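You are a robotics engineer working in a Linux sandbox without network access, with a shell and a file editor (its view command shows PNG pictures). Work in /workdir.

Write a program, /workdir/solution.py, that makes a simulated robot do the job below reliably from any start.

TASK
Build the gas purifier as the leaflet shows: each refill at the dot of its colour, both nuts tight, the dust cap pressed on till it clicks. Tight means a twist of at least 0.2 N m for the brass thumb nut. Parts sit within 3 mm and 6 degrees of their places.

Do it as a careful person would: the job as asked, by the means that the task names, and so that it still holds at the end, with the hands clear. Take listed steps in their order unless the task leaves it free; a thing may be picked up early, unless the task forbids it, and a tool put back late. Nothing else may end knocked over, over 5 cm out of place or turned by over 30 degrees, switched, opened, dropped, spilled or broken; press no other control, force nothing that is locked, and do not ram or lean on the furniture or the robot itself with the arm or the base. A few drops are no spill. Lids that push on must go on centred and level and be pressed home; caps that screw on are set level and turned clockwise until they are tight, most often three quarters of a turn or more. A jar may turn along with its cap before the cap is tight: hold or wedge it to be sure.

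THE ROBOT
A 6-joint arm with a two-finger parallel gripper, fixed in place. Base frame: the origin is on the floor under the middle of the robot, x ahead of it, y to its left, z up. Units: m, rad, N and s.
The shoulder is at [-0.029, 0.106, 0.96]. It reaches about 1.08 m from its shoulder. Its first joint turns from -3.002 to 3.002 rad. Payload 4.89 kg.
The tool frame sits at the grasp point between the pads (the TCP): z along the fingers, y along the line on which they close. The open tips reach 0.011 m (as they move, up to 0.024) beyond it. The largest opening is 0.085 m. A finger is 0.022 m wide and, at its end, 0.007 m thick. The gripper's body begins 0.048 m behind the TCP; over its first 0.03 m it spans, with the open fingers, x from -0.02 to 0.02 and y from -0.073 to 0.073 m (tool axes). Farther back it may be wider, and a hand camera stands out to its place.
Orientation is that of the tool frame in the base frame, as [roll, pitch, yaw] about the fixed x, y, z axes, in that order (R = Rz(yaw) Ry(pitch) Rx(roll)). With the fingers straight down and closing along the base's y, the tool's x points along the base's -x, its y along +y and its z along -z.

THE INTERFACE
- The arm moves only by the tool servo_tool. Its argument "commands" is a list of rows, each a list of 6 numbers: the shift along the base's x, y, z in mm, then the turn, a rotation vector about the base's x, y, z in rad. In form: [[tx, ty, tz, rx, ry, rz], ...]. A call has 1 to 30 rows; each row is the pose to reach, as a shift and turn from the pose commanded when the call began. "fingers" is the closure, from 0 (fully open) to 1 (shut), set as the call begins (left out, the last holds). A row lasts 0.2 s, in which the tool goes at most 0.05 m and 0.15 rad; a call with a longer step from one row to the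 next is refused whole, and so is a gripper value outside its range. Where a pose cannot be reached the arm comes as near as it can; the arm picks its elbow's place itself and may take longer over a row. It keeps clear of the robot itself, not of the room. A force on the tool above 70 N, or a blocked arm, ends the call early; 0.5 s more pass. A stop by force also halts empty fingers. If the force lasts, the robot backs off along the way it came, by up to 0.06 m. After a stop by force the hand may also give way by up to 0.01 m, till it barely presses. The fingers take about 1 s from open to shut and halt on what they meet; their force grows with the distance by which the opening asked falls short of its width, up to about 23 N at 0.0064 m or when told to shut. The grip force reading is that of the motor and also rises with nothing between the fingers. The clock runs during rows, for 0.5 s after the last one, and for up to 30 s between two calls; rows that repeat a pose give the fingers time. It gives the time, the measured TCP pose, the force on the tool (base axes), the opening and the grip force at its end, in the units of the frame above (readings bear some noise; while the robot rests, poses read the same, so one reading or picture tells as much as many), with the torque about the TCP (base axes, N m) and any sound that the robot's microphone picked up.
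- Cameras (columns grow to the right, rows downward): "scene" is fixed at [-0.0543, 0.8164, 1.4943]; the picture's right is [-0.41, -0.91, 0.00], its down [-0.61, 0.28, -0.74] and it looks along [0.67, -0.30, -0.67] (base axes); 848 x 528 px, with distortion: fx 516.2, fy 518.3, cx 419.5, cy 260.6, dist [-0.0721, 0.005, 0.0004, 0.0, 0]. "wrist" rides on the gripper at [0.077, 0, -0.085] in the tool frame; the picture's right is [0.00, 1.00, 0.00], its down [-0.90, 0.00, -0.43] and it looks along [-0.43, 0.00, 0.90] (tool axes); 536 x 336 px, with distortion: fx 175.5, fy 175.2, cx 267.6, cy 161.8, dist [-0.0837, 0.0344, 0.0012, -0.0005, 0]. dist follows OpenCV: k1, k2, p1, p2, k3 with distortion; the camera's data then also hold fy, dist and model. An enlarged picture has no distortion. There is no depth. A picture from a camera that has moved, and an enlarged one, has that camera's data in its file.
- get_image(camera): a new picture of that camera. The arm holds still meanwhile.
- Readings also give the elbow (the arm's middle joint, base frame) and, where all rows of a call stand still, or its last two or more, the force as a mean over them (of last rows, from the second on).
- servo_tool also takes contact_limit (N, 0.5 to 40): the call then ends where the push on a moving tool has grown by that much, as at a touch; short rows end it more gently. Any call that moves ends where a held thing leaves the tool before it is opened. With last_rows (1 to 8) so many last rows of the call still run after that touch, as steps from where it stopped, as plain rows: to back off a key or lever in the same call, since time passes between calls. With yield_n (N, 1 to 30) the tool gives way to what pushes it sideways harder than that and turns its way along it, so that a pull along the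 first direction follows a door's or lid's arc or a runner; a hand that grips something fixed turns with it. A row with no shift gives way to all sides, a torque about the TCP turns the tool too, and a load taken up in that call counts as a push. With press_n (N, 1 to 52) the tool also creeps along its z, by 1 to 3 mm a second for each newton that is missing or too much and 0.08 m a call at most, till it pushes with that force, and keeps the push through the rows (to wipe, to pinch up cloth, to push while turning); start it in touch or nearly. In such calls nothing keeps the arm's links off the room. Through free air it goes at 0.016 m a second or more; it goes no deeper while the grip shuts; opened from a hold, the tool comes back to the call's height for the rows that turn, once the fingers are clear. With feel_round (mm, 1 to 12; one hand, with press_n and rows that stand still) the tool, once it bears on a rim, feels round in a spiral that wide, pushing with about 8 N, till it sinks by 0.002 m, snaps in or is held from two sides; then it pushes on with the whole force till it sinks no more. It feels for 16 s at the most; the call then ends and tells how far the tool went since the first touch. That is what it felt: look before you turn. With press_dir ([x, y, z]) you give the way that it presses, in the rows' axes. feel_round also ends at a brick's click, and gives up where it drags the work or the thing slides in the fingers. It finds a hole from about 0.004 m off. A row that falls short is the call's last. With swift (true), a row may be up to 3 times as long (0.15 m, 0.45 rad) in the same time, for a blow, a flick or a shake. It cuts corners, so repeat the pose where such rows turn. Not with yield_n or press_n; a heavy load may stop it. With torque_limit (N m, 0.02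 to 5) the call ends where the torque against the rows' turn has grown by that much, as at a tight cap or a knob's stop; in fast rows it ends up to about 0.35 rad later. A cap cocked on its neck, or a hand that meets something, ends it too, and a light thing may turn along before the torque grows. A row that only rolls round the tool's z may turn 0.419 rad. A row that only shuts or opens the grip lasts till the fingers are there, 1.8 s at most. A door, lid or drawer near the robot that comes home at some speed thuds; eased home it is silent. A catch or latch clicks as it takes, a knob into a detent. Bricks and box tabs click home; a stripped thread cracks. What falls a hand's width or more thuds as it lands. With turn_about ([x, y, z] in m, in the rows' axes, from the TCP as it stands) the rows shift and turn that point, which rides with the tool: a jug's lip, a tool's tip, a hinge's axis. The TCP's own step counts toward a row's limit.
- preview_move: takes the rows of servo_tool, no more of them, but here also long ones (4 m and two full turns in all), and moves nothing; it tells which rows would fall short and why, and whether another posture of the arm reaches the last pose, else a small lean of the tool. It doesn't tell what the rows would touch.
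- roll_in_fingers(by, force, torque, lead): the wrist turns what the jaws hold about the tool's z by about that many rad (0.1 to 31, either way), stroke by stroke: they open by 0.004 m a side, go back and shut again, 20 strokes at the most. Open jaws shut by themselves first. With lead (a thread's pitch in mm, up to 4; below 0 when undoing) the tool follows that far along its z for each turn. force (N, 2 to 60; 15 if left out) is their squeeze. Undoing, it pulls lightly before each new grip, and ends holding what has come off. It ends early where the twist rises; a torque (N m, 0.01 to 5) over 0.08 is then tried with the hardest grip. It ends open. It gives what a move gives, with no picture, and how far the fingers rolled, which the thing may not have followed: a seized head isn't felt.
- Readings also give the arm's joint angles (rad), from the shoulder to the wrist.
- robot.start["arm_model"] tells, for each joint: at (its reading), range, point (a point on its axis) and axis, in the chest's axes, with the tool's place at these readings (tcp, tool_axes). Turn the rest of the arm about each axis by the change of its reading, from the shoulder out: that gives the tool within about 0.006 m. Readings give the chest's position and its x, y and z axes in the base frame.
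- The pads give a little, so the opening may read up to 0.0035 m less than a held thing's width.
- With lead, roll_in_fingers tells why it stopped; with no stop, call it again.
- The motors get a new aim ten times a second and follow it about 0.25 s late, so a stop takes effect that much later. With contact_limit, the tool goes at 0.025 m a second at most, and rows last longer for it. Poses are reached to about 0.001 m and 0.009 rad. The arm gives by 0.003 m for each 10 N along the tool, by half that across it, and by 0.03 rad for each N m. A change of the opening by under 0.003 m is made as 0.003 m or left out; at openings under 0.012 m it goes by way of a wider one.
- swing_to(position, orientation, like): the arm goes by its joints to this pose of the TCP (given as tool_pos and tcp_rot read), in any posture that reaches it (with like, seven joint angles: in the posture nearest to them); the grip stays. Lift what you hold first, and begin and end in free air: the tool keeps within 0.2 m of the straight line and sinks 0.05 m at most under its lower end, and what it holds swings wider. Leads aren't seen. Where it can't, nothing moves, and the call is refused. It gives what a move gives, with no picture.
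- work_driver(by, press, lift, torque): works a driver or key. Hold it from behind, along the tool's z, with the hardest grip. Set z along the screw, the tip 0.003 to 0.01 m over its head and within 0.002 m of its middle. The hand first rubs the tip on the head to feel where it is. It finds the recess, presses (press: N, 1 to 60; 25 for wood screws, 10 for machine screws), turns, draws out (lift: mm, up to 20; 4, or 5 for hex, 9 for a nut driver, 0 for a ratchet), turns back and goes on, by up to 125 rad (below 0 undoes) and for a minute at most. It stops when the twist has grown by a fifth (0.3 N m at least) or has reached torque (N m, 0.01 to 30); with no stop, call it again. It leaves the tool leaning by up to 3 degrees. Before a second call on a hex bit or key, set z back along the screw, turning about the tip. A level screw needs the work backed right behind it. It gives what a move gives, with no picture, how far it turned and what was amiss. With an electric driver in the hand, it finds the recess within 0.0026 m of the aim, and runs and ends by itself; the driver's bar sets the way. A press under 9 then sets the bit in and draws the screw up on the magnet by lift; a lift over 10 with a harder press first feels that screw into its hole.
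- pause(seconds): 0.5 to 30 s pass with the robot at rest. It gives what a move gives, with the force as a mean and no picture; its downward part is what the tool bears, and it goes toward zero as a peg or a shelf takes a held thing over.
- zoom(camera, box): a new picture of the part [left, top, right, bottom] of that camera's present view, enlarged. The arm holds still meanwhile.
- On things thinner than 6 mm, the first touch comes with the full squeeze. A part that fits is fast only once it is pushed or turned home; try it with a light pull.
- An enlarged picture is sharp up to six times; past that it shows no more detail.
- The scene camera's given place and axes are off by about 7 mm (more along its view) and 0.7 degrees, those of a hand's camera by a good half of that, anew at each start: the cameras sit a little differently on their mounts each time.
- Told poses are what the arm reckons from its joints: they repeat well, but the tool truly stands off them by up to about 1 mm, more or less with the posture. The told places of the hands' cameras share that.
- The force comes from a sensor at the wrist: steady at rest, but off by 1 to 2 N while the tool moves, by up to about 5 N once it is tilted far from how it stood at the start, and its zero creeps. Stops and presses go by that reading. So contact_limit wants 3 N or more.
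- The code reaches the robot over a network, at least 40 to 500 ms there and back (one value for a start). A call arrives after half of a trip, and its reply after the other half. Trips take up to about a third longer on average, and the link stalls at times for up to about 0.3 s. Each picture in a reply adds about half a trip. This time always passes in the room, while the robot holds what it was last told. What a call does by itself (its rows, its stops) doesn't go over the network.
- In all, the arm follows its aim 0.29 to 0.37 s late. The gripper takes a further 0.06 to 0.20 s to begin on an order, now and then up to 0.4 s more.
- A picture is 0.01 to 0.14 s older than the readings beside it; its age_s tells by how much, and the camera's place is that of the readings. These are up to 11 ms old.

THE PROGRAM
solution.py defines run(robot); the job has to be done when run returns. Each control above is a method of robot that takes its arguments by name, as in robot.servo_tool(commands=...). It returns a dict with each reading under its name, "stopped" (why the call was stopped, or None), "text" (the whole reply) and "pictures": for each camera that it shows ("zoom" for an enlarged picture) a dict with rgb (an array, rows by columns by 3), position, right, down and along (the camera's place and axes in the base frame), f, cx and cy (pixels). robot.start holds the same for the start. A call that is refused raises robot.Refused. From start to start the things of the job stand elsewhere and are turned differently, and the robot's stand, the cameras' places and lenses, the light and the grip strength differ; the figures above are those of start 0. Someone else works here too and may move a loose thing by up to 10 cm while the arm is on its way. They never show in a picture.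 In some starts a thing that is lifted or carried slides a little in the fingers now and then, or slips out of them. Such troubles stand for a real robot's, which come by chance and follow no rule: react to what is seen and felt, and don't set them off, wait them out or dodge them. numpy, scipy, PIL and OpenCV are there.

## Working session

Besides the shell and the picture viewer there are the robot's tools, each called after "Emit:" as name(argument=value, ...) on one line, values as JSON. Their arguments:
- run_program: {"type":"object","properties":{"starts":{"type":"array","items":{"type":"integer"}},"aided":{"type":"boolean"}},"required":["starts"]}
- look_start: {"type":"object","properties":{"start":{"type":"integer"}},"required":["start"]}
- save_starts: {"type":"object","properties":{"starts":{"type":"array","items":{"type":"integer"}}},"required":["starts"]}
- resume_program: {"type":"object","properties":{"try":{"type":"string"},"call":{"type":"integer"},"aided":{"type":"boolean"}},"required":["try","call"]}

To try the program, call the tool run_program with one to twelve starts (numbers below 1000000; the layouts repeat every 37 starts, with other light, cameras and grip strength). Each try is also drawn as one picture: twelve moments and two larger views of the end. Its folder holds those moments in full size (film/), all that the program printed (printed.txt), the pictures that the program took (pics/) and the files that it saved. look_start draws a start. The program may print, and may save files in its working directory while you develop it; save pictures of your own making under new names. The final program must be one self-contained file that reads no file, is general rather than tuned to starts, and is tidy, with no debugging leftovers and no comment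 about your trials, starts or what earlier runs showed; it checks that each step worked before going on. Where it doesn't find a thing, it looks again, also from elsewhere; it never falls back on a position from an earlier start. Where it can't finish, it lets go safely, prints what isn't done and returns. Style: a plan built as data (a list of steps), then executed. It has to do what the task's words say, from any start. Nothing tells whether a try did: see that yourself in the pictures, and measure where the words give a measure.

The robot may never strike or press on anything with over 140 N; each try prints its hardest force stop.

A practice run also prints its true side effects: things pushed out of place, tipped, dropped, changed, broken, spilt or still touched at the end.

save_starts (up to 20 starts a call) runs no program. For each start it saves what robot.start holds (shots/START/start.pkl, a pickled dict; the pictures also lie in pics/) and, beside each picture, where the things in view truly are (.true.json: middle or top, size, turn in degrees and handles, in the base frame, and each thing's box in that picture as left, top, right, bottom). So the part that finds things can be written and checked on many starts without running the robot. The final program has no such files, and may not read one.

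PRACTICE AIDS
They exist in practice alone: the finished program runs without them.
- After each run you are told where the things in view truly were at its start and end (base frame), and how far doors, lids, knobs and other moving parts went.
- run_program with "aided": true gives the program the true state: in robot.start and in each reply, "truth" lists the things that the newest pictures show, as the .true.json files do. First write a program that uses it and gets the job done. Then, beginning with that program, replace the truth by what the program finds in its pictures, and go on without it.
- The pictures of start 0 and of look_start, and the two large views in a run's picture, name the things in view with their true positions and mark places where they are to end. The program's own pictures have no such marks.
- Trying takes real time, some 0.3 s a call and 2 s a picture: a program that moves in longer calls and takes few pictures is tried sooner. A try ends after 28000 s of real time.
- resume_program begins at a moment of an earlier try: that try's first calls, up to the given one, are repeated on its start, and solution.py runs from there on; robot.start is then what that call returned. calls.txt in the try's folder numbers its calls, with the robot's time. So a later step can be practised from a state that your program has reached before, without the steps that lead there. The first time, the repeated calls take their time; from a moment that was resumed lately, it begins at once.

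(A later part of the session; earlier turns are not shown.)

View /workdir/v/a.png

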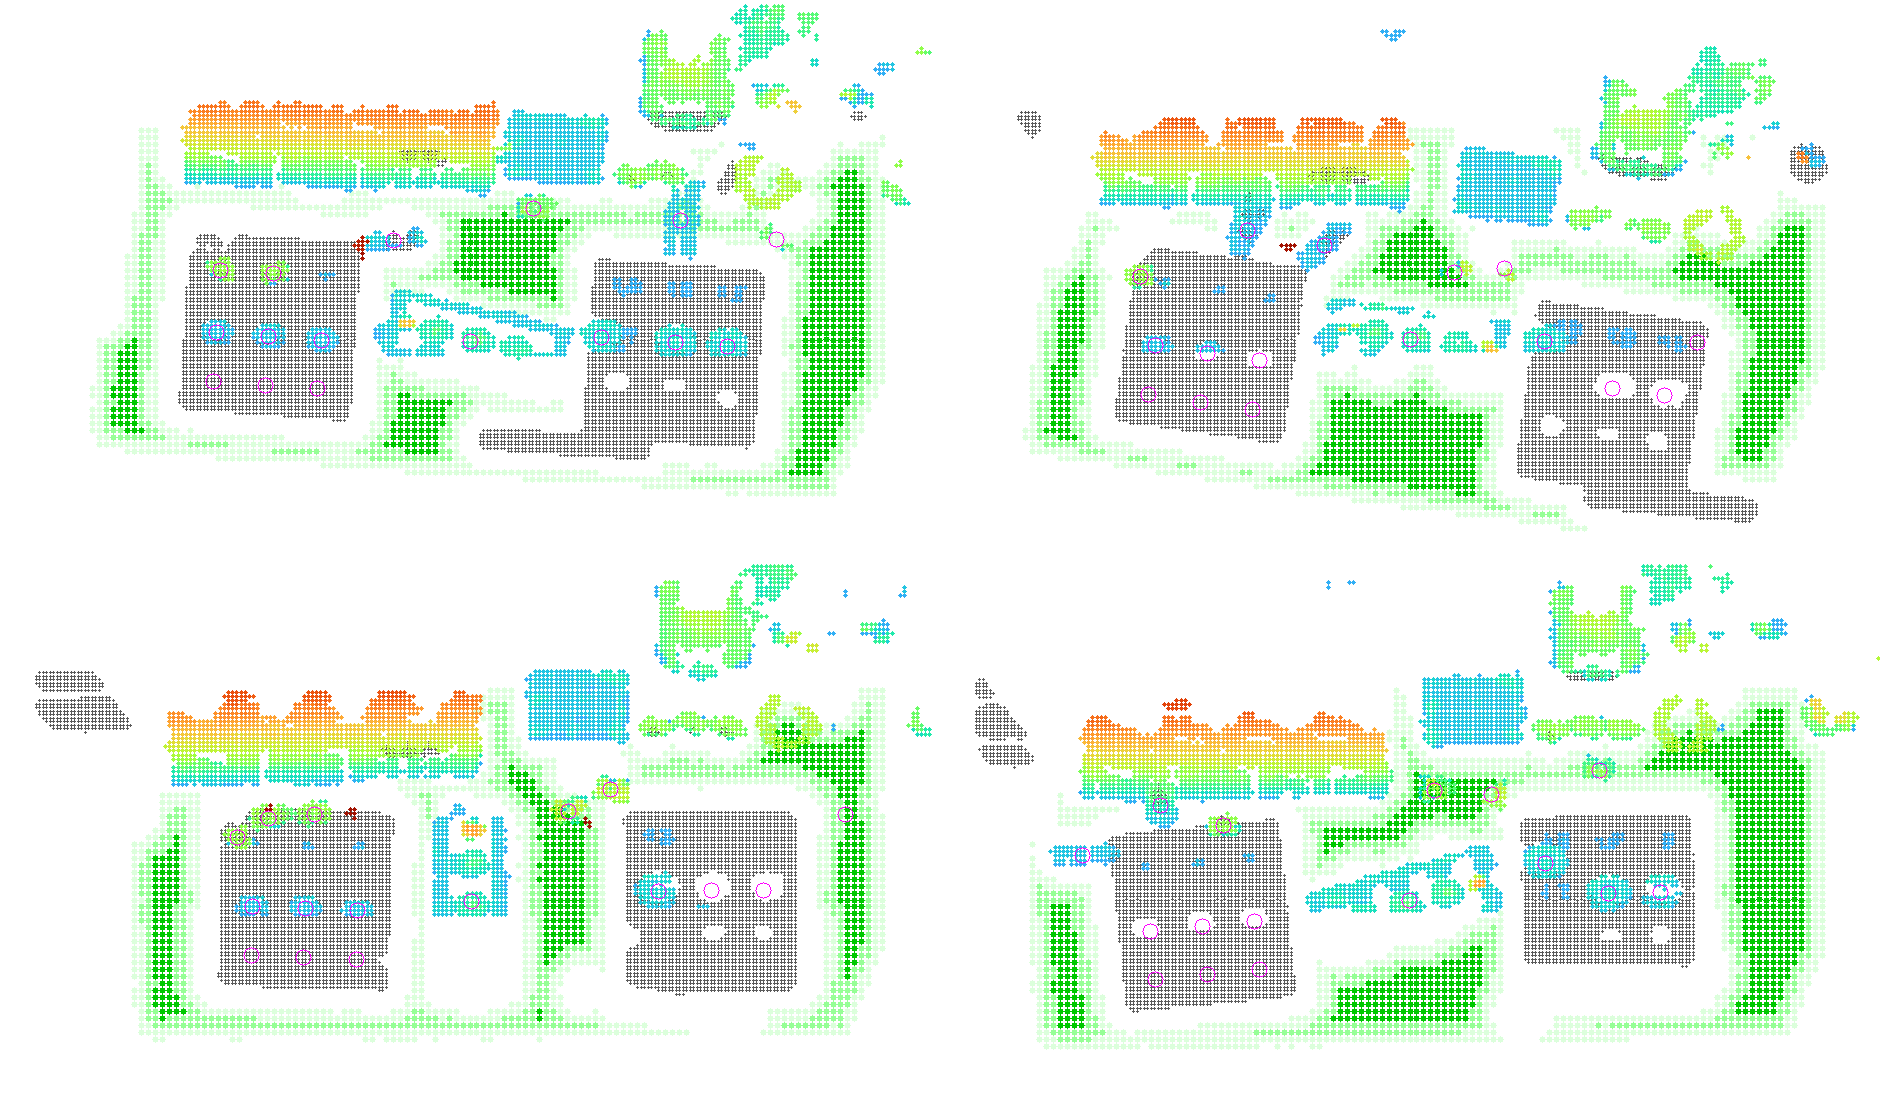

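```bash
cd /workdir && ls -la src v && cat build.sh && wc -l src/*.py
```

```text
src:
total 108
drwxr-xr-x 2 agent agent 4096 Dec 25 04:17 .
drwxr-xr-x 8 agent agent 4096 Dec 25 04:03 ..
-rw-r--r-- 1 agent agent 6582 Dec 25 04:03 10_geometry.py
-rw-r--r-- 1 agent agent 5959 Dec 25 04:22 20_things.py
-rw-r--r-- 1 agent agent 7341 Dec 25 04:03 30_arm.py
-rw-r--r-- 1 agent agent 5549 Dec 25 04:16 40_views.py
-rw-r--r-- 1 agent agent 5422 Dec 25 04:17 45_fitting.py
-rw-r--r-- 1 agent agent 7195 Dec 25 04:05 50_planning.py
-rw-r--r-- 1 agent agent 5170 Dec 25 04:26 55_depth.py
-rw-r--r-- 1 agent agent 1668 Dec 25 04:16 60_finding.py
-rw-r--r-- 1 agent agent 7886 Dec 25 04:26 62_search.py
-rw-r--r-- 1 agent agent 6563 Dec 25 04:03 70_builder.py
-rw-r--r-- 1 agent agent 1030 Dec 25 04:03 80_plan.py
-rw-r--r-- 1 agent agent 3773 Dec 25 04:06 dev_aided.py
-rw-r--r-- 1 agent agent 2174 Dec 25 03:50 dev_collect.py
-rw-r--r-- 1 agent agent 1191 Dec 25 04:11 dev_log.py
-rw-r--r-- 1 agent agent 2311 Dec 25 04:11 dev_survey.py
-rw-r--r-- 1 agent agent 2471 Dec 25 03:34 explore_lib.py

v:
total 30336
drwxr-xr-x 2 agent agent    4096 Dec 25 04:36 .
drwxr-xr-x 8 agent agent    4096 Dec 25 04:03 ..
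-rw-r--r-- 1 agent agent  721266 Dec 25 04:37 a.png
-rw-r--r-- 1 agent agent 1557541 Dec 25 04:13 b.png
-rw-r--r-- 1 agent agent    7134 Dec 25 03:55 cal.pkl
-rw-r--r-- 1 agent agent 2859121 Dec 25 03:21 m0.png
-rw-r--r-- 1 agent agent 3053222 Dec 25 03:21 m12.png
-rw-r--r-- 1 agent agent 2913568 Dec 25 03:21 m16.png
-rw-r--r-- 1 agent agent 2887296 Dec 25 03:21 m4.png
-rw-r--r-- 1 agent agent 3069399 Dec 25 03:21 m8.png
-rw-r--r-- 1 agent agent    1700 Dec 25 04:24 o1.txt
-rw-r--r-- 1 agent agent    1633 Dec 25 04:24 o2.txt
-rw-r--r-- 1 agent agent 4595082 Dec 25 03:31 r0.png
-rw-r--r-- 1 agent agent 4495436 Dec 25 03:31 r12.png
-rw-r--r-- 1 agent agent 4450931 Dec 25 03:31 r24.png
-rw-r--r-- 1 agent agent  383480 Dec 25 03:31 r36.png
-rw-r--r-- 1 agent agent    1185 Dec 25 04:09 spread.py
-rw-r--r-- 1 agent agent     874 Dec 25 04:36 t2.py
-rw-r--r-- 1 agent agent    1912 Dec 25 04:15 t3.py
-rw-r--r-- 1 agent agent     898 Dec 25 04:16 t4.py
-rw-r--r-- 1 agent agent    1439 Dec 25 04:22 t5.py
-rw-r--r-- 1 agent agent     740 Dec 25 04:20 t6.py
-rw-r--r-- 1 agent agent     260 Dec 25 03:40 x.pkl
#!/bin/bash
cd /workdir; cat src/[1-8]*.py "$@" > solution.py; python3 -c "import ast;ast.parse(open('solution.py').read())"
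  189 src/10_geometry.py
  147 src/20_things.py
  161 src/30_arm.py
  122 src/40_views.py
  118 src/45_fitting.py
  152 src/50_planning.py
   97 src/55_depth.py
   34 src/60_finding.py
  151 src/62_search.py
  131 src/70_builder.py
   18 src/80_plan.py
   66 src/dev_aided.py
   39 src/dev_collect.py
   21 src/dev_log.py
   37 src/dev_survey.py
   45 src/explore_lib.py
 1528 total
```

```bash
cd /workdir && cat src/10_geometry.py src/20_things.py
```

```text
"""Builds the gas purifier in the order of its leaflet.

The job is a list of steps (PLAN). For each step the part is found with the cameras, gripped,
measured in the fingers, set in place by sight and touch, and checked there.
"""
from dataclasses import dataclass, field
from functools import cached_property, lru_cache

import cv2
import numpy as np
from scipy import ndimage
from scipy.spatial.transform import Rotation

MM = 0.001
DEG = np.pi / 180
X, Y, Z = np.eye(3)


class Trouble(Exception):
    """An action did not go as it should."""


# ---------------------------------------------------------------------------------------------
# Geometry
# ---------------------------------------------------------------------------------------------

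def norm(v):
    return np.sqrt((v * v).sum(-1))


def unit(v):
    return v / (norm(v)[..., None] + 1e-12)


def wrap(angle):
    return (angle + np.pi) % (2 * np.pi) - np.pi


def heading(angle):
    return np.array([np.cos(angle), np.sin(angle), 0.0])


def bearing(v):
    return np.arctan2(v[1], v[0])


def angle_between(a, b):
    return np.arctan2(norm(np.cross(a, b)), a @ b)


def turn(vector):
    return cv2.Rodrigues(np.asarray(vector, float))[0]


def turn_vector(matrix):
    return Rotation.from_matrix(matrix).as_rotvec()


def swing(a, b):
    """The least turn that takes the direction a to b."""
    axis = np.cross(a, b)
    if norm(axis) < 1e-9:
        axis = np.cross(a, X if abs(a[0]) < 0.9 else Y)
    return turn(unit(axis) * angle_between(a, b))


def frame(origin=(0, 0, 0), axes=np.eye(3)):
    pose = np.eye(4)
    pose[:3, :3], pose[:3, 3] = axes, origin
    return pose


def axes_from(x, z):
    x = unit(x - z * (x @ z))
    return np.stack([x, np.cross(z, x), z], 1)


def inverse(pose):
    return frame(-pose[:3, 3] @ pose[:3, :3], pose[:3, :3].T)


def apply(pose, points):
    return np.asarray(points) @ pose[:3, :3].T + pose[:3, 3]


def shifted(pose, by):
    return frame(pose[:3, 3] + by, pose[:3, :3])


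def turned(pose, rotation, about):
    return frame(about + rotation @ (pose[:3, 3] - about), rotation @ pose[:3, :3])


def circle(centre, radius, count=None):
    """Points and tangents of a circle about the z axis."""
    angle = np.linspace(0, 2 * np.pi, count or int(np.clip(radius / (0.3 * MM), 16, 60)), False)
    cos, sin = np.cos(angle), np.sin(angle)
    return centre + radius * np.stack([cos, sin, 0 * cos], 1), np.stack([-sin, cos, 0 * cos], 1)


def line(start, end):
    """Points and tangents of a straight line."""
    count = int(np.clip(norm(end - start) / (2 * MM), 2, 40))
    points = start + ((np.arange(count) + 0.5) / count)[:, None] * (end - start)
    return points, np.tile(unit(end - start), (count, 1))


def slab(start, step, half):
    """Where the rays start + t * step enter and leave the range from -half to half."""
    step = np.where(np.abs(step) < 1e-9, 1e-9, step)
    a, b = (-half - start) / step, (half - start) / step
    return np.minimum(a, b), np.maximum(a, b)


class Box:
    """A box, given by its ranges in mm, turned about its middle."""

    def __init__(self, x, y, z, rotation=(0, 0, 0)):
        ranges = np.array([x, y, z]) * MM
        self.pose = frame(ranges.mean(1), turn(rotation))
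        self.half = np.abs(ranges[:, 1] - ranges[:, 0]) / 2
        self.back = inverse(self.pose)
        self.corners = apply(self.pose, (np.indices((2, 2, 2)).reshape(3, 8).T * 2 - 1) * self.half)

    def distance(self, points):
        out = np.abs(apply(self.back, points)) - self.half
        return norm(np.maximum(out, 0)) + np.minimum(out.max(-1), 0)

    def blocks(self, points, eye, margin):
        start = apply(self.back, points)
        enter, leave = slab(start, apply(self.back, eye) - start, self.half + margin)
        return np.minimum(leave.min(-1), 1) > np.maximum(enter.max(-1), 0)

    def edges(self, eye):
        return [line(self.corners[a], self.corners[a | bit])
                for a in range(8) for bit in (1, 2, 4) if not a & bit]

    def skin(self, spacing):
        grids = [np.linspace(-h, h, int(np.ceil(2 * h / spacing)) + 1) for h in self.half]
        points = np.stack(np.meshgrid(*grids), -1).reshape(-1, 3)
        return apply(self.pose, points[np.isclose(np.abs(points), self.half).any(1)])


class Tube:
    """An upright cylinder, with a bore or without; sizes in mm."""

    def __init__(self, radius, z, at=(0, 0), bore=0):
        self.radius, self.bore = radius * MM, bore * MM
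        self.middle = np.array([*at, (z[0] + z[1]) / 2]) * MM
        self.half = (z[1] - z[0]) / 2 * MM
        self.corners = np.concatenate([circle(self.middle + s * self.half * Z, self.radius, 16)[0]
                                       for s in (-1, 1)])

    def distance(self, points):
        local = points - self.middle
        out = np.stack([norm(local[..., :2]) - self.radius, np.abs(local[..., 2]) - self.half], -1)
        return norm(np.maximum(out, 0)) + np.minimum(out.max(-1), 0)

    def blocks(self, points, eye, margin):
        start, step = points - self.middle, eye - points
        speed = (step[:, :2] ** 2).sum(1) + 1e-12
        nearest = -(start[:, :2] * step[:, :2]).sum(1) / speed
        miss = norm(start[:, :2] + nearest[:, None] * step[:, :2])

        def within(radius):
            width = np.sqrt(np.maximum(radius ** 2 - miss ** 2, 0) / speed)
            return nearest - width, nearest + width

        enter, leave = slab(start[:, 2], step[:, 2], self.half + margin)
        near, far = within(self.radius + margin)
        enter, leave = np.maximum(np.maximum(enter, near), 0), np.minimum(np.minimum(leave, far), 1)
        near, far = within(max(self.bore - margin, 0) if self.bore else 0)
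        return (leave > enter) & ((enter < near) | (leave > far))

    def edges(self, eye):
        ends = [self.middle - self.half * Z, self.middle + self.half * Z]
        found = [circle(end, r) for end in ends for r in (self.radius, self.bore) if r]
        level = (eye - self.middle) * [1, 1, 0]
        if norm(level) > 1.05 * self.radius:
            for side in (-1, 1):
                angle = bearing(level) + side * np.arccos(self.radius / norm(level))
                found.append(line(*(end + self.radius * heading(angle) for end in ends)))
        return found

    def skin(self, spacing):
        heights = np.linspace(-self.half, self.half, int(np.ceil(2 * self.half / spacing)) + 1)
        count = int(2 * np.pi * self.radius / spacing) + 6
        return np.concatenate([circle(self.middle + z * Z, self.radius, count)[0] for z in heights])



# ---------------------------------------------------------------------------------------------
# The things on the bench
# ---------------------------------------------------------------------------------------------

def ramp(value, low, high):
    return np.clip((value - low) / (high - low), 0, 1)


def hue(angle, spread, weakest, strongest=9):
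    """A rule that rates a pixel by the angle and the strength of its redness and blueness."""
    def rule(light, red, blue):
        off, strength = np.abs(wrap(np.arctan2(blue, red) - angle * DEG)) / DEG, np.hypot(red, blue)
        return (ramp(off, 1.3 * spread, 0.7 * spread) * ramp(strength, 0.7 * weakest, 1.3 * weakest)
                * ramp(strength, 1.15 * strongest, 0.85 * strongest))
    return rule


BLUE, GREEN, TEAL, RED = hue(122, 22, 0.35), hue(215, 20, 0.33), hue(170, 18, 0.35), hue(-6, 18, 0.35)
BRONZE, BRASS, YELLOW = hue(-45, 28, 0.09, 0.42), hue(-70, 16, 0.36, 0.92), hue(-82, 12, 0.82)


def black_tint(light, red, blue):
    return ramp(light, -0.8, -1.15) * ramp(np.hypot(red, blue - 0.07), 0.25, 0.12)


def glass_tint(light, red, blue):
    return ramp(-red - 0.55 * blue, 0.025, 0.075) * ramp(np.hypot(red, blue), 0.3, 0.2)


def steel_tint(light, red, blue):
    return ramp(light, -0.8, -0.4) * ramp(blue, 0.015, 0.045) * ramp(np.hypot(red, blue), 0.2, 0.13)




@dataclass(frozen=True)
class Hold:
    """How a part is gripped from above, in mm and degrees."""
    width: float
    pinch: float            # the height on its axis that lies between the pads
    bite: float             # how far the fingertips reach past that
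    tilt: float             # how far the hand may lean
    squeeze: float = 85     # by how much the opening asked falls short of the width


@dataclass(eq=False)
class Kind:
    """A sort of thing. Its frame has the origin under its middle and z upward, as it is built in."""
    name: str
    solids: list
    hold: Hold = None
    tint: object = None
    body: tuple = None      # radius and range of the cylinder that bears the tint, in mm
    skirt: float = 0        # how far the thing goes on below that cylinder, in mm
    drawn: list = None
    marks: list = ()
    channels: np.ndarray = field(default_factory=lambda: np.eye(3) / np.sqrt(3))
    clear: bool = False
    either_end: bool = False
    round: bool = True

    @cached_property
    def corners(self):
        return np.concatenate([solid.corners for solid in self.solids])

    @cached_property
    def middle(self):
        return (self.corners.min(0) + self.corners.max(0)) / 2

    @cached_property
    def extent(self):
        return norm(self.corners - self.middle).max()

    @cached_property
    def height(self):
        return self.corners[:, 2].max()

    @cached_property
    def axis(self):
        return Z if self.round else X

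    @cached_property
    def centre(self):
        """The middle of the tinted body."""
        return self.middle + (np.mean(self.body[1:]) * MM - self.middle @ self.axis) * self.axis

    @cached_property
    def skin(self):
        return np.concatenate([solid.skin(5 * MM) for solid in self.solids])

    def distance(self, points):
        return np.min([solid.distance(points) for solid in self.solids], 0)

    def edges(self, eye):
        solids = self.solids if self.drawn is None else self.drawn
        return [edge for solid in solids for edge in solid.edges(eye)] + list(self.marks)


@dataclass(eq=False)
class Thing:
    kind: Kind
    pose: np.ndarray
    built_in: bool = False

    @property
    def middle(self):
        return apply(self.pose, self.kind.middle)

    @property
    def corners(self):
        return apply(self.pose, self.kind.corners)

    def near_line(self, other, eye):
        ray = unit(other.middle - eye)
        return norm(np.cross(self.middle - eye, ray)) < self.kind.extent + other.kind.extent


def rim(x, y, z, radius):
    return circle(np.array([x, y, z]) * MM, radius * MM, 40)


PLATE, BOSS_TOP, SPIGOT_TOP, STUD_TOP = 26, 40, 61, 175
COLUMNS, ROW, PORT = (-60, 0, 60), 34, (92, 2)
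DOTS = np.array([(x, 0, PLATE) for x in COLUMNS]) * MM
POSTS = [solid for x in (-108, 108)
         for solid in (Tube(6, (PLATE, 146), (x, ROW)), Tube(3, (146, STUD_TOP), (x, ROW)))]
BOSSES = [solid for x in COLUMNS for solid in (Tube(13.7, (PLATE, BOSS_TOP - 2), (x, ROW)),
                                               Tube(4, (BOSS_TOP - 2, SPIGOT_TOP), (x, ROW)))]
BASE = Kind("base", [Box((-124, 124), (-12, 74), (0, PLATE)), Tube(6, (PLATE, 42), PORT),
                     Box((-141, -124), (24, 38), (5, 19)), *POSTS, *BOSSES],
            drawn=[], marks=[rim(x, 0, PLATE, 6.75) for x in COLUMNS], round=False)

CAP = Kind("dust cap", [Tube(7.5, (0, 15))], Hold(15, 10, 5, 15), YELLOW, (7.5, 0, 16))
RING = Kind("seal ring", [Tube(20, (0, 5), bore=14.5)], Hold(40, 2.5, 2, 0), RED, (20, 0, 5), either_end=True)
FRIT = Kind("frit", [Tube(12, (0, 9), bore=4.6)], Hold(24, 5, 3.5, 5), BRONZE, (12, 0, 9), either_end=True)
REFILLS = [Kind(f"{colour} refill", [Tube(12, (0, 14)), Tube(12, (14, 71))], Hold(24, 60, 10, 15), tint, (12, 14, 72), 14)
           for colour, tint in (("blue", BLUE), ("green", GREEN), ("black", black_tint))]
SLEEVE = Kind("sleeve", [Tube(18, (0, 103), bore=15)], Hold(36, 91, 10, 15), glass_tint, (18, 0, 103),
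              channels=np.array([(0.4, 0.4, 0.4), (-2.2, 3.4, -1.2)]).T, clear=True, either_end=True)
HEAD = Kind("sleeve head", [Tube(14, (0, 8)), Tube(18, (8, 20)), Tube(3, (20, 27))], Hold(36, 14, 4, 5),
            steel_tint, (18, 8, 20), 3, drawn=[Tube(18, (8, 20))])
BAR = Kind("clamp bar", [Box((-122, 122), (-15, 15), (0, 12))], Hold(30, 6, 4, 0), TEAL, (15, -122, 122),
           marks=[rim(x, 0, 12, 3.5 if abs(x) > 100 else 5) for x in (-108, *COLUMNS, 108)], round=False)
NUT = Kind("thumb nut", [Tube(6, (0, 4)), Tube(14, (4, 14), bore=3.3)], Hold(28, 9, 4, 0), BRASS, (14, 4, 14),
           drawn=[Tube(14, (4, 14), bore=3.3)])
```

```bash
cd /workdir && cat src/30_arm.py src/40_views.py
```

```text
# ---------------------------------------------------------------------------------------------
# The arm and the hand
# ---------------------------------------------------------------------------------------------

FULL_OPENING = 85 * MM
ROW_SHIFT, ROW_TURN, ROW_ROLL = 48 * MM, 0.145, 0.4
LINK_RADIUS = 48 * MM
FINGERS_AND_PALM = 11


def fingertip(opening):
    """How far the fingertips reach beyond the TCP."""
    return np.sqrt((57.15 * MM) ** 2 - (opening / 2 - 5.2 * MM) ** 2) - 32.4 * MM


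def link(start, end, half_width):
    """A finger's link between two (y, z) points, in mm."""
    start, end = np.array(start), np.array(end)
    (y, z), half = (start + end) / 2, norm(end - start) / 2 + 4
    return Box((-half_width, half_width), (y - half, y + half), (z - 6, z + 6),
               bearing(end - start) * X)


@lru_cache(None)
def hand_solids(opening_mm):
    """The hand in the tool frame: fingers and palm first, then the body and the camera."""
    half, tip = opening_mm / 2, fingertip(opening_mm * MM) / MM
    knuckle_y, knuckle_z = (np.interp(opening_mm, (0, 38, 85), v)
                            for v in ((57, 62, 63.5), (-65, -75, -89)))
    solids = []
    for s in (-1, 1):
        solids += [Box((-11, 11), (s * half, s * (half + 7)), (tip - 38, tip)),
                   Box((-8, 8), (s * (half + 7), s * (half + 13.5)), (tip - 45, tip - 6)),
                   link((s * (half + 7.5), tip - 44), (s * (half + 26), tip - 50), 14),
                   link((s * (half + 26), tip - 50), (s * knuckle_y, knuckle_z), 14),
                   link((s * 12.7, -79), (s * (half + 7.5), tip - 44), 19)]
    return solids + [Box((-15, 15), (-42, 42), (-103, -50)),
                     Tube(38, (-190, -103)),
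                     Box((-55, -31), (-15, 15), (-123, -85)),
                     Box((34, 74), (-6, 6), (-121, -110), -25 * DEG * Y),
                     Box((68, 94), (-14, 14), (-114, -87), -25 * DEG * Y)]


@lru_cache(None)
def hand_corners(opening_mm):
    return np.concatenate([solid.corners for solid in hand_solids(opening_mm)])


class Linkage:
    """The arm's inverse kinematics, in the elbow-up posture in which it starts."""

    def __init__(self, start):
        model = start["arm_model"]
        point, across = np.array(model["point"]), np.array(model["axis"][1])

        def gap(a, b):
            return norm(np.cross(b - a, across))

        self.root = point[0] + start["chest position"]
        self.upper, self.fore = gap(point[1], point[3]), gap(point[3], point[4])
        self.offset, self.wrist = (point[5] - point[0]) @ across, abs((point[6] - point[5]) @ model["axis"][5])
        self.hand = abs((model["tcp"] - point[5]) @ model["axis"][6])
        self.roll_limit = model["range"][6][1] - 0.1

    def solve(self, tool):
        """(first joint, last joint, points along the arm), or None where the pose is out of reach."""
        x, z = tool[:3, 0], tool[:3, 2]
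        centre = tool[:3, 3] - self.hand * z - self.root
        if norm(centre[:2]) < 0.27:
            return None
        first = bearing(centre) - np.arcsin(self.offset / norm(centre[:2]))
        out, across = heading(first), heading(first + np.pi / 2)
        if abs(z @ across) > 0.9:
            return None
        pivot = unit(np.cross(z, across))
        wrist = centre - self.wrist * pivot - self.offset * across
        span = norm(wrist)
        last = np.arctan2(-x @ np.cross(z, pivot), -x @ pivot)
        if not 0.25 < span < self.upper + self.fore - 12 * MM or abs(last) > self.roll_limit:
            return None
        lean = np.arctan2(wrist @ out, wrist[2]) - np.arccos(
            (self.upper ** 2 + span ** 2 - self.fore ** 2) / (2 * self.upper * span))
        elbow = self.upper * (np.sin(lean) * out + np.cos(lean) * Z)
        knee = wrist + self.offset * across
        bones = [(elbow, wrist), (wrist - 0.02 * across, knee), (knee - 0.02 * pivot, centre),
                 (centre - 0.02 * z, centre + 0.03 * z)]
        points = [np.linspace(a, b, int(norm(b - a) / 0.025) + 2) for a, b in bones]
        return first, last, np.concatenate(points) + self.root

    def blend(self, start, end):
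        """The straight way between two poses, as a function; the wrist keeps within its range."""
        leans = [swing(-Z, pose[:3, 2]) for pose in (start, end)]
        spins = [bearing(lean.T @ pose[:3, 0]) for lean, pose in zip(leans, (start, end))]
        spin = wrap(spins[1] - spins[0])
        a, b = self.solve(start), self.solve(end)
        if a and b:
            spin += 2 * np.pi * np.round((b[0] - a[0] - b[1] + a[1] - spin) / (2 * np.pi))
        lean_a, lean_b = (turn_vector(lean) for lean in leans)

        def at(s):
            axes = turn(lean_a + s * (lean_b - lean_a)) @ axes_from(heading(spins[0] + s * spin), -Z)
            return frame(start[:3, 3] + s * (end[:3, 3] - start[:3, 3]), axes)

        return at, norm(end[:3, 3] - start[:3, 3]), np.hypot(spin, norm(lean_b - lean_a)) * 1.05

    def rows(self, way, shift=ROW_SHIFT, rotation=ROW_TURN):
        """Poses along a list of waypoints, a row's length apart at most."""
        poses = []
        for start, end in zip(way, way[1:]):
            at, length, angle = self.blend(start, end)
            count = int(np.ceil(max(length / shift, angle / rotation) - 1e-6))
            poses += [at(k / count) for k in range(1, count + 1)]
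        return poses or way[-1:]


class Arm:
    """Moves the robot and keeps its latest readings."""

    def __init__(self, robot):
        self.robot = robot
        self.linkage = Linkage(robot.start)
        self.read(robot.start)
        self.asked = FULL_OPENING

    def read(self, reply):
        self.reply = reply
        self.tool = frame(reply["tool_pos"], Rotation.from_euler("xyz", reply["tcp_rot"]).as_matrix())
        self.opening = reply["opening"]
        self.force, self.torque = np.array(reply["contact_force"]), np.array(reply["torque"])
        return reply["stopped"]

    def run_rows(self, poses, opening=None, **options):
        """Goes through the poses; returns why it stopped early, or None."""
        if opening is not None:
            self.asked = float(np.clip(opening, 0, FULL_OPENING))
            options["fingers"] = 1 - self.asked / FULL_OPENING
        origin = self.tool
        for first in range(0, len(poses), 30):
            batch = poses[first:first + 30]
            commands = [[*((pose - origin)[:3, 3] / MM).tolist(),
                         *turn_vector(pose[:3, :3] @ origin[:3, :3].T).tolist()] for pose in batch]
            stopped = self.read(self.robot.servo_tool(commands=commands, **options))
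            if stopped:
                return stopped
            origin = batch[-1]
        return None

    def move(self, *way, shift=ROW_SHIFT, rest=1, **options):
        poses = self.linkage.rows([self.tool, *way], shift)
        return self.run_rows(poses + poses[-1:] * rest, **options)

    def roll(self, angle, step=ROW_ROLL, **options):
        """Turns the hand about its own axis."""
        count = int(np.ceil(abs(angle) / step))
        poses = [self.tool @ frame(axes=turn(angle * k / count * Z)) for k in range(1, count + 1)]
        return self.run_rows(poses + poses[-1:], **options)

    def set_fingers(self, opening):
        return self.run_rows([self.tool], opening)


# ---------------------------------------------------------------------------------------------
# Pictures
# ---------------------------------------------------------------------------------------------

def camera_pose(picture):
    return frame(picture["position"], np.stack([picture[k] for k in ("right", "down", "along")], 1))


def pick_pixels(image, pixels):
    flat = np.ascontiguousarray(pixels.reshape(-1, 2), np.float32)
    rows = -(-len(flat) // 256)
    grid = np.resize(flat, (rows, 256, 2))
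    values = cv2.remap(image, grid, None, cv2.INTER_LINEAR, borderMode=cv2.BORDER_REPLICATE)
    return values.reshape(rows * 256, -1)[:len(flat)].reshape(*pixels.shape[:-1], *image.shape[2:])


class View:
    """A picture without distortion, with the robot's pose at that time."""

    def __init__(self, camera, picture, tool, opening):
        self.camera, self.rgb, self.tool = camera, picture["rgb"], tool
        self.told, self.f = camera_pose(picture), picture["f"]
        self.centre = np.array([picture["cx"], picture["cy"]])
        self.size = np.array(self.rgb.shape[1::-1])
        self.hand = hand_solids(round(opening / MM))
        self.tints = {}

    @property
    def pose(self):
        return self.told @ self.camera.pose

    @property
    def eye(self):
        return self.pose[:3, 3]

    def project(self, points):
        local = apply(inverse(self.pose), points)
        return self.centre + self.f * local[..., :2] / np.maximum(local[..., 2:], 1e-3)

    def rays(self, pixels):
        flat = (pixels - self.centre) / self.f
        return np.concatenate([flat, np.ones_like(flat[..., :1])], -1) @ self.pose[:3, :3].T

    def inside(self, pixels, border=1):
        return ((pixels >= border) & (pixels < self.size - 1 - border)).all(-1)

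    def scale(self, point):
        """Pixels for each metre at that point."""
        return self.f / max(apply(inverse(self.pose), point)[2], 0.05)

    @cached_property
    def logs(self):
        return np.log(cv2.GaussianBlur(self.rgb.astype(np.float32), (0, 0), 0.8) + 12)

    @cached_property
    def colours(self):
        """Lightness, redness and blueness, as logarithms and against the bench top."""
        red, green, blue = cv2.split(self.logs - self.camera.white.astype(np.float32))
        return green, red - green, blue - green

    def tint(self, rule):
        if rule not in self.tints:
            self.tints[rule] = rule(*self.colours).astype(np.float16)
        return self.tints[rule].astype(np.float32)

    @cached_property
    def clear(self):
        """1 where the fingers do not hide the bench."""
        mask = np.ones(self.rgb.shape[:2], np.uint8)
        for solid in self.hand[:FINGERS_AND_PALM]:
            corners = apply(self.tool, solid.corners)
            corners = corners[apply(inverse(self.pose), corners)[:, 2] > 5 * MM]
            if len(corners) > 2:
                hull = cv2.convexHull(np.clip(self.project(corners), -9999, 9999).astype(np.int32))
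                cv2.fillConvexPoly(mask, hull, 0)
        return cv2.erode(mask, np.ones((9, 9), np.uint8))

    def shows(self, pixels):
        column, row = np.moveaxis(np.clip(pixels, 0, self.size - 1).astype(int), -1, 0)
        return self.inside(pixels) & (self.clear[row, column] > 0)


class Camera:
    """One of the two cameras. Its pose is how it truly sits against the place that it is told at."""

    def __init__(self, arm, name):
        self.arm, self.name, self.lens = arm, name, arm.robot.start["pictures"][name]
        self.mount, self.size = camera_pose(self.lens), np.array(self.lens["rgb"].shape[1::-1])
        if name == "wrist":
            self.mount = inverse(arm.tool) @ self.mount
        self.pose = np.eye(4)
        self.balance(self.lens["rgb"])

    def balance(self, *pictures):
        """Takes the bright part of these pictures, which is the bench top, for white."""
        pixels = np.concatenate([rgb[::3, ::3].reshape(-1, 3) for rgb in pictures])
        self.white = np.log(np.median(pixels[pixels[:, 1] >= np.percentile(pixels[:, 1], 70)], 0) + 12.0)

    def shoot(self, points):
        """An enlarged picture that takes in the points."""
        told = self.arm.tool @ self.mount if self.name == "wrist" else self.mount
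        local = apply(inverse(told @ self.pose), points)
        flat = local[:, :2] / np.maximum(local[:, 2:], 0.3 * norm(local)[:, None])
        square = np.minimum((flat ** 2).sum(1, keepdims=True), 2)
        flat *= 1 + self.lens["dist"][0] * square + self.lens["dist"][1] * square ** 2
        pixels = np.clip(flat * self.lens["f"] + [self.lens["cx"], self.lens["cy"]], 0, self.size)
        low, high = pixels.min(0), pixels.max(0)
        return self.crop((low + high) / 2 / self.size, ((high - low) / self.size).max())

    def crop(self, middle, share):
        """An enlarged picture of that share of the field's width."""
        half = self.size * np.clip(share, 1 / 6, 0.98) / 2
        middle = np.clip(middle * self.size, half, self.size - half)
        box = np.rint(np.r_[middle - half, middle + half]).astype(int).tolist()
        return View(self, self.arm.robot.zoom(camera=self.name, box=box)["pictures"]["zoom"],
                    self.arm.tool, self.arm.opening)

    def tool_for(self, eye, side, tilt):
        """The tool's pose with the hand's camera at the eye and on that side, the fingers tilted away from it."""
        axes = axes_from(heading(side), -np.sin(tilt) * heading(side) - np.cos(tilt) * Z)
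        return frame(eye - axes @ self.mount[:3, 3], axes)
```

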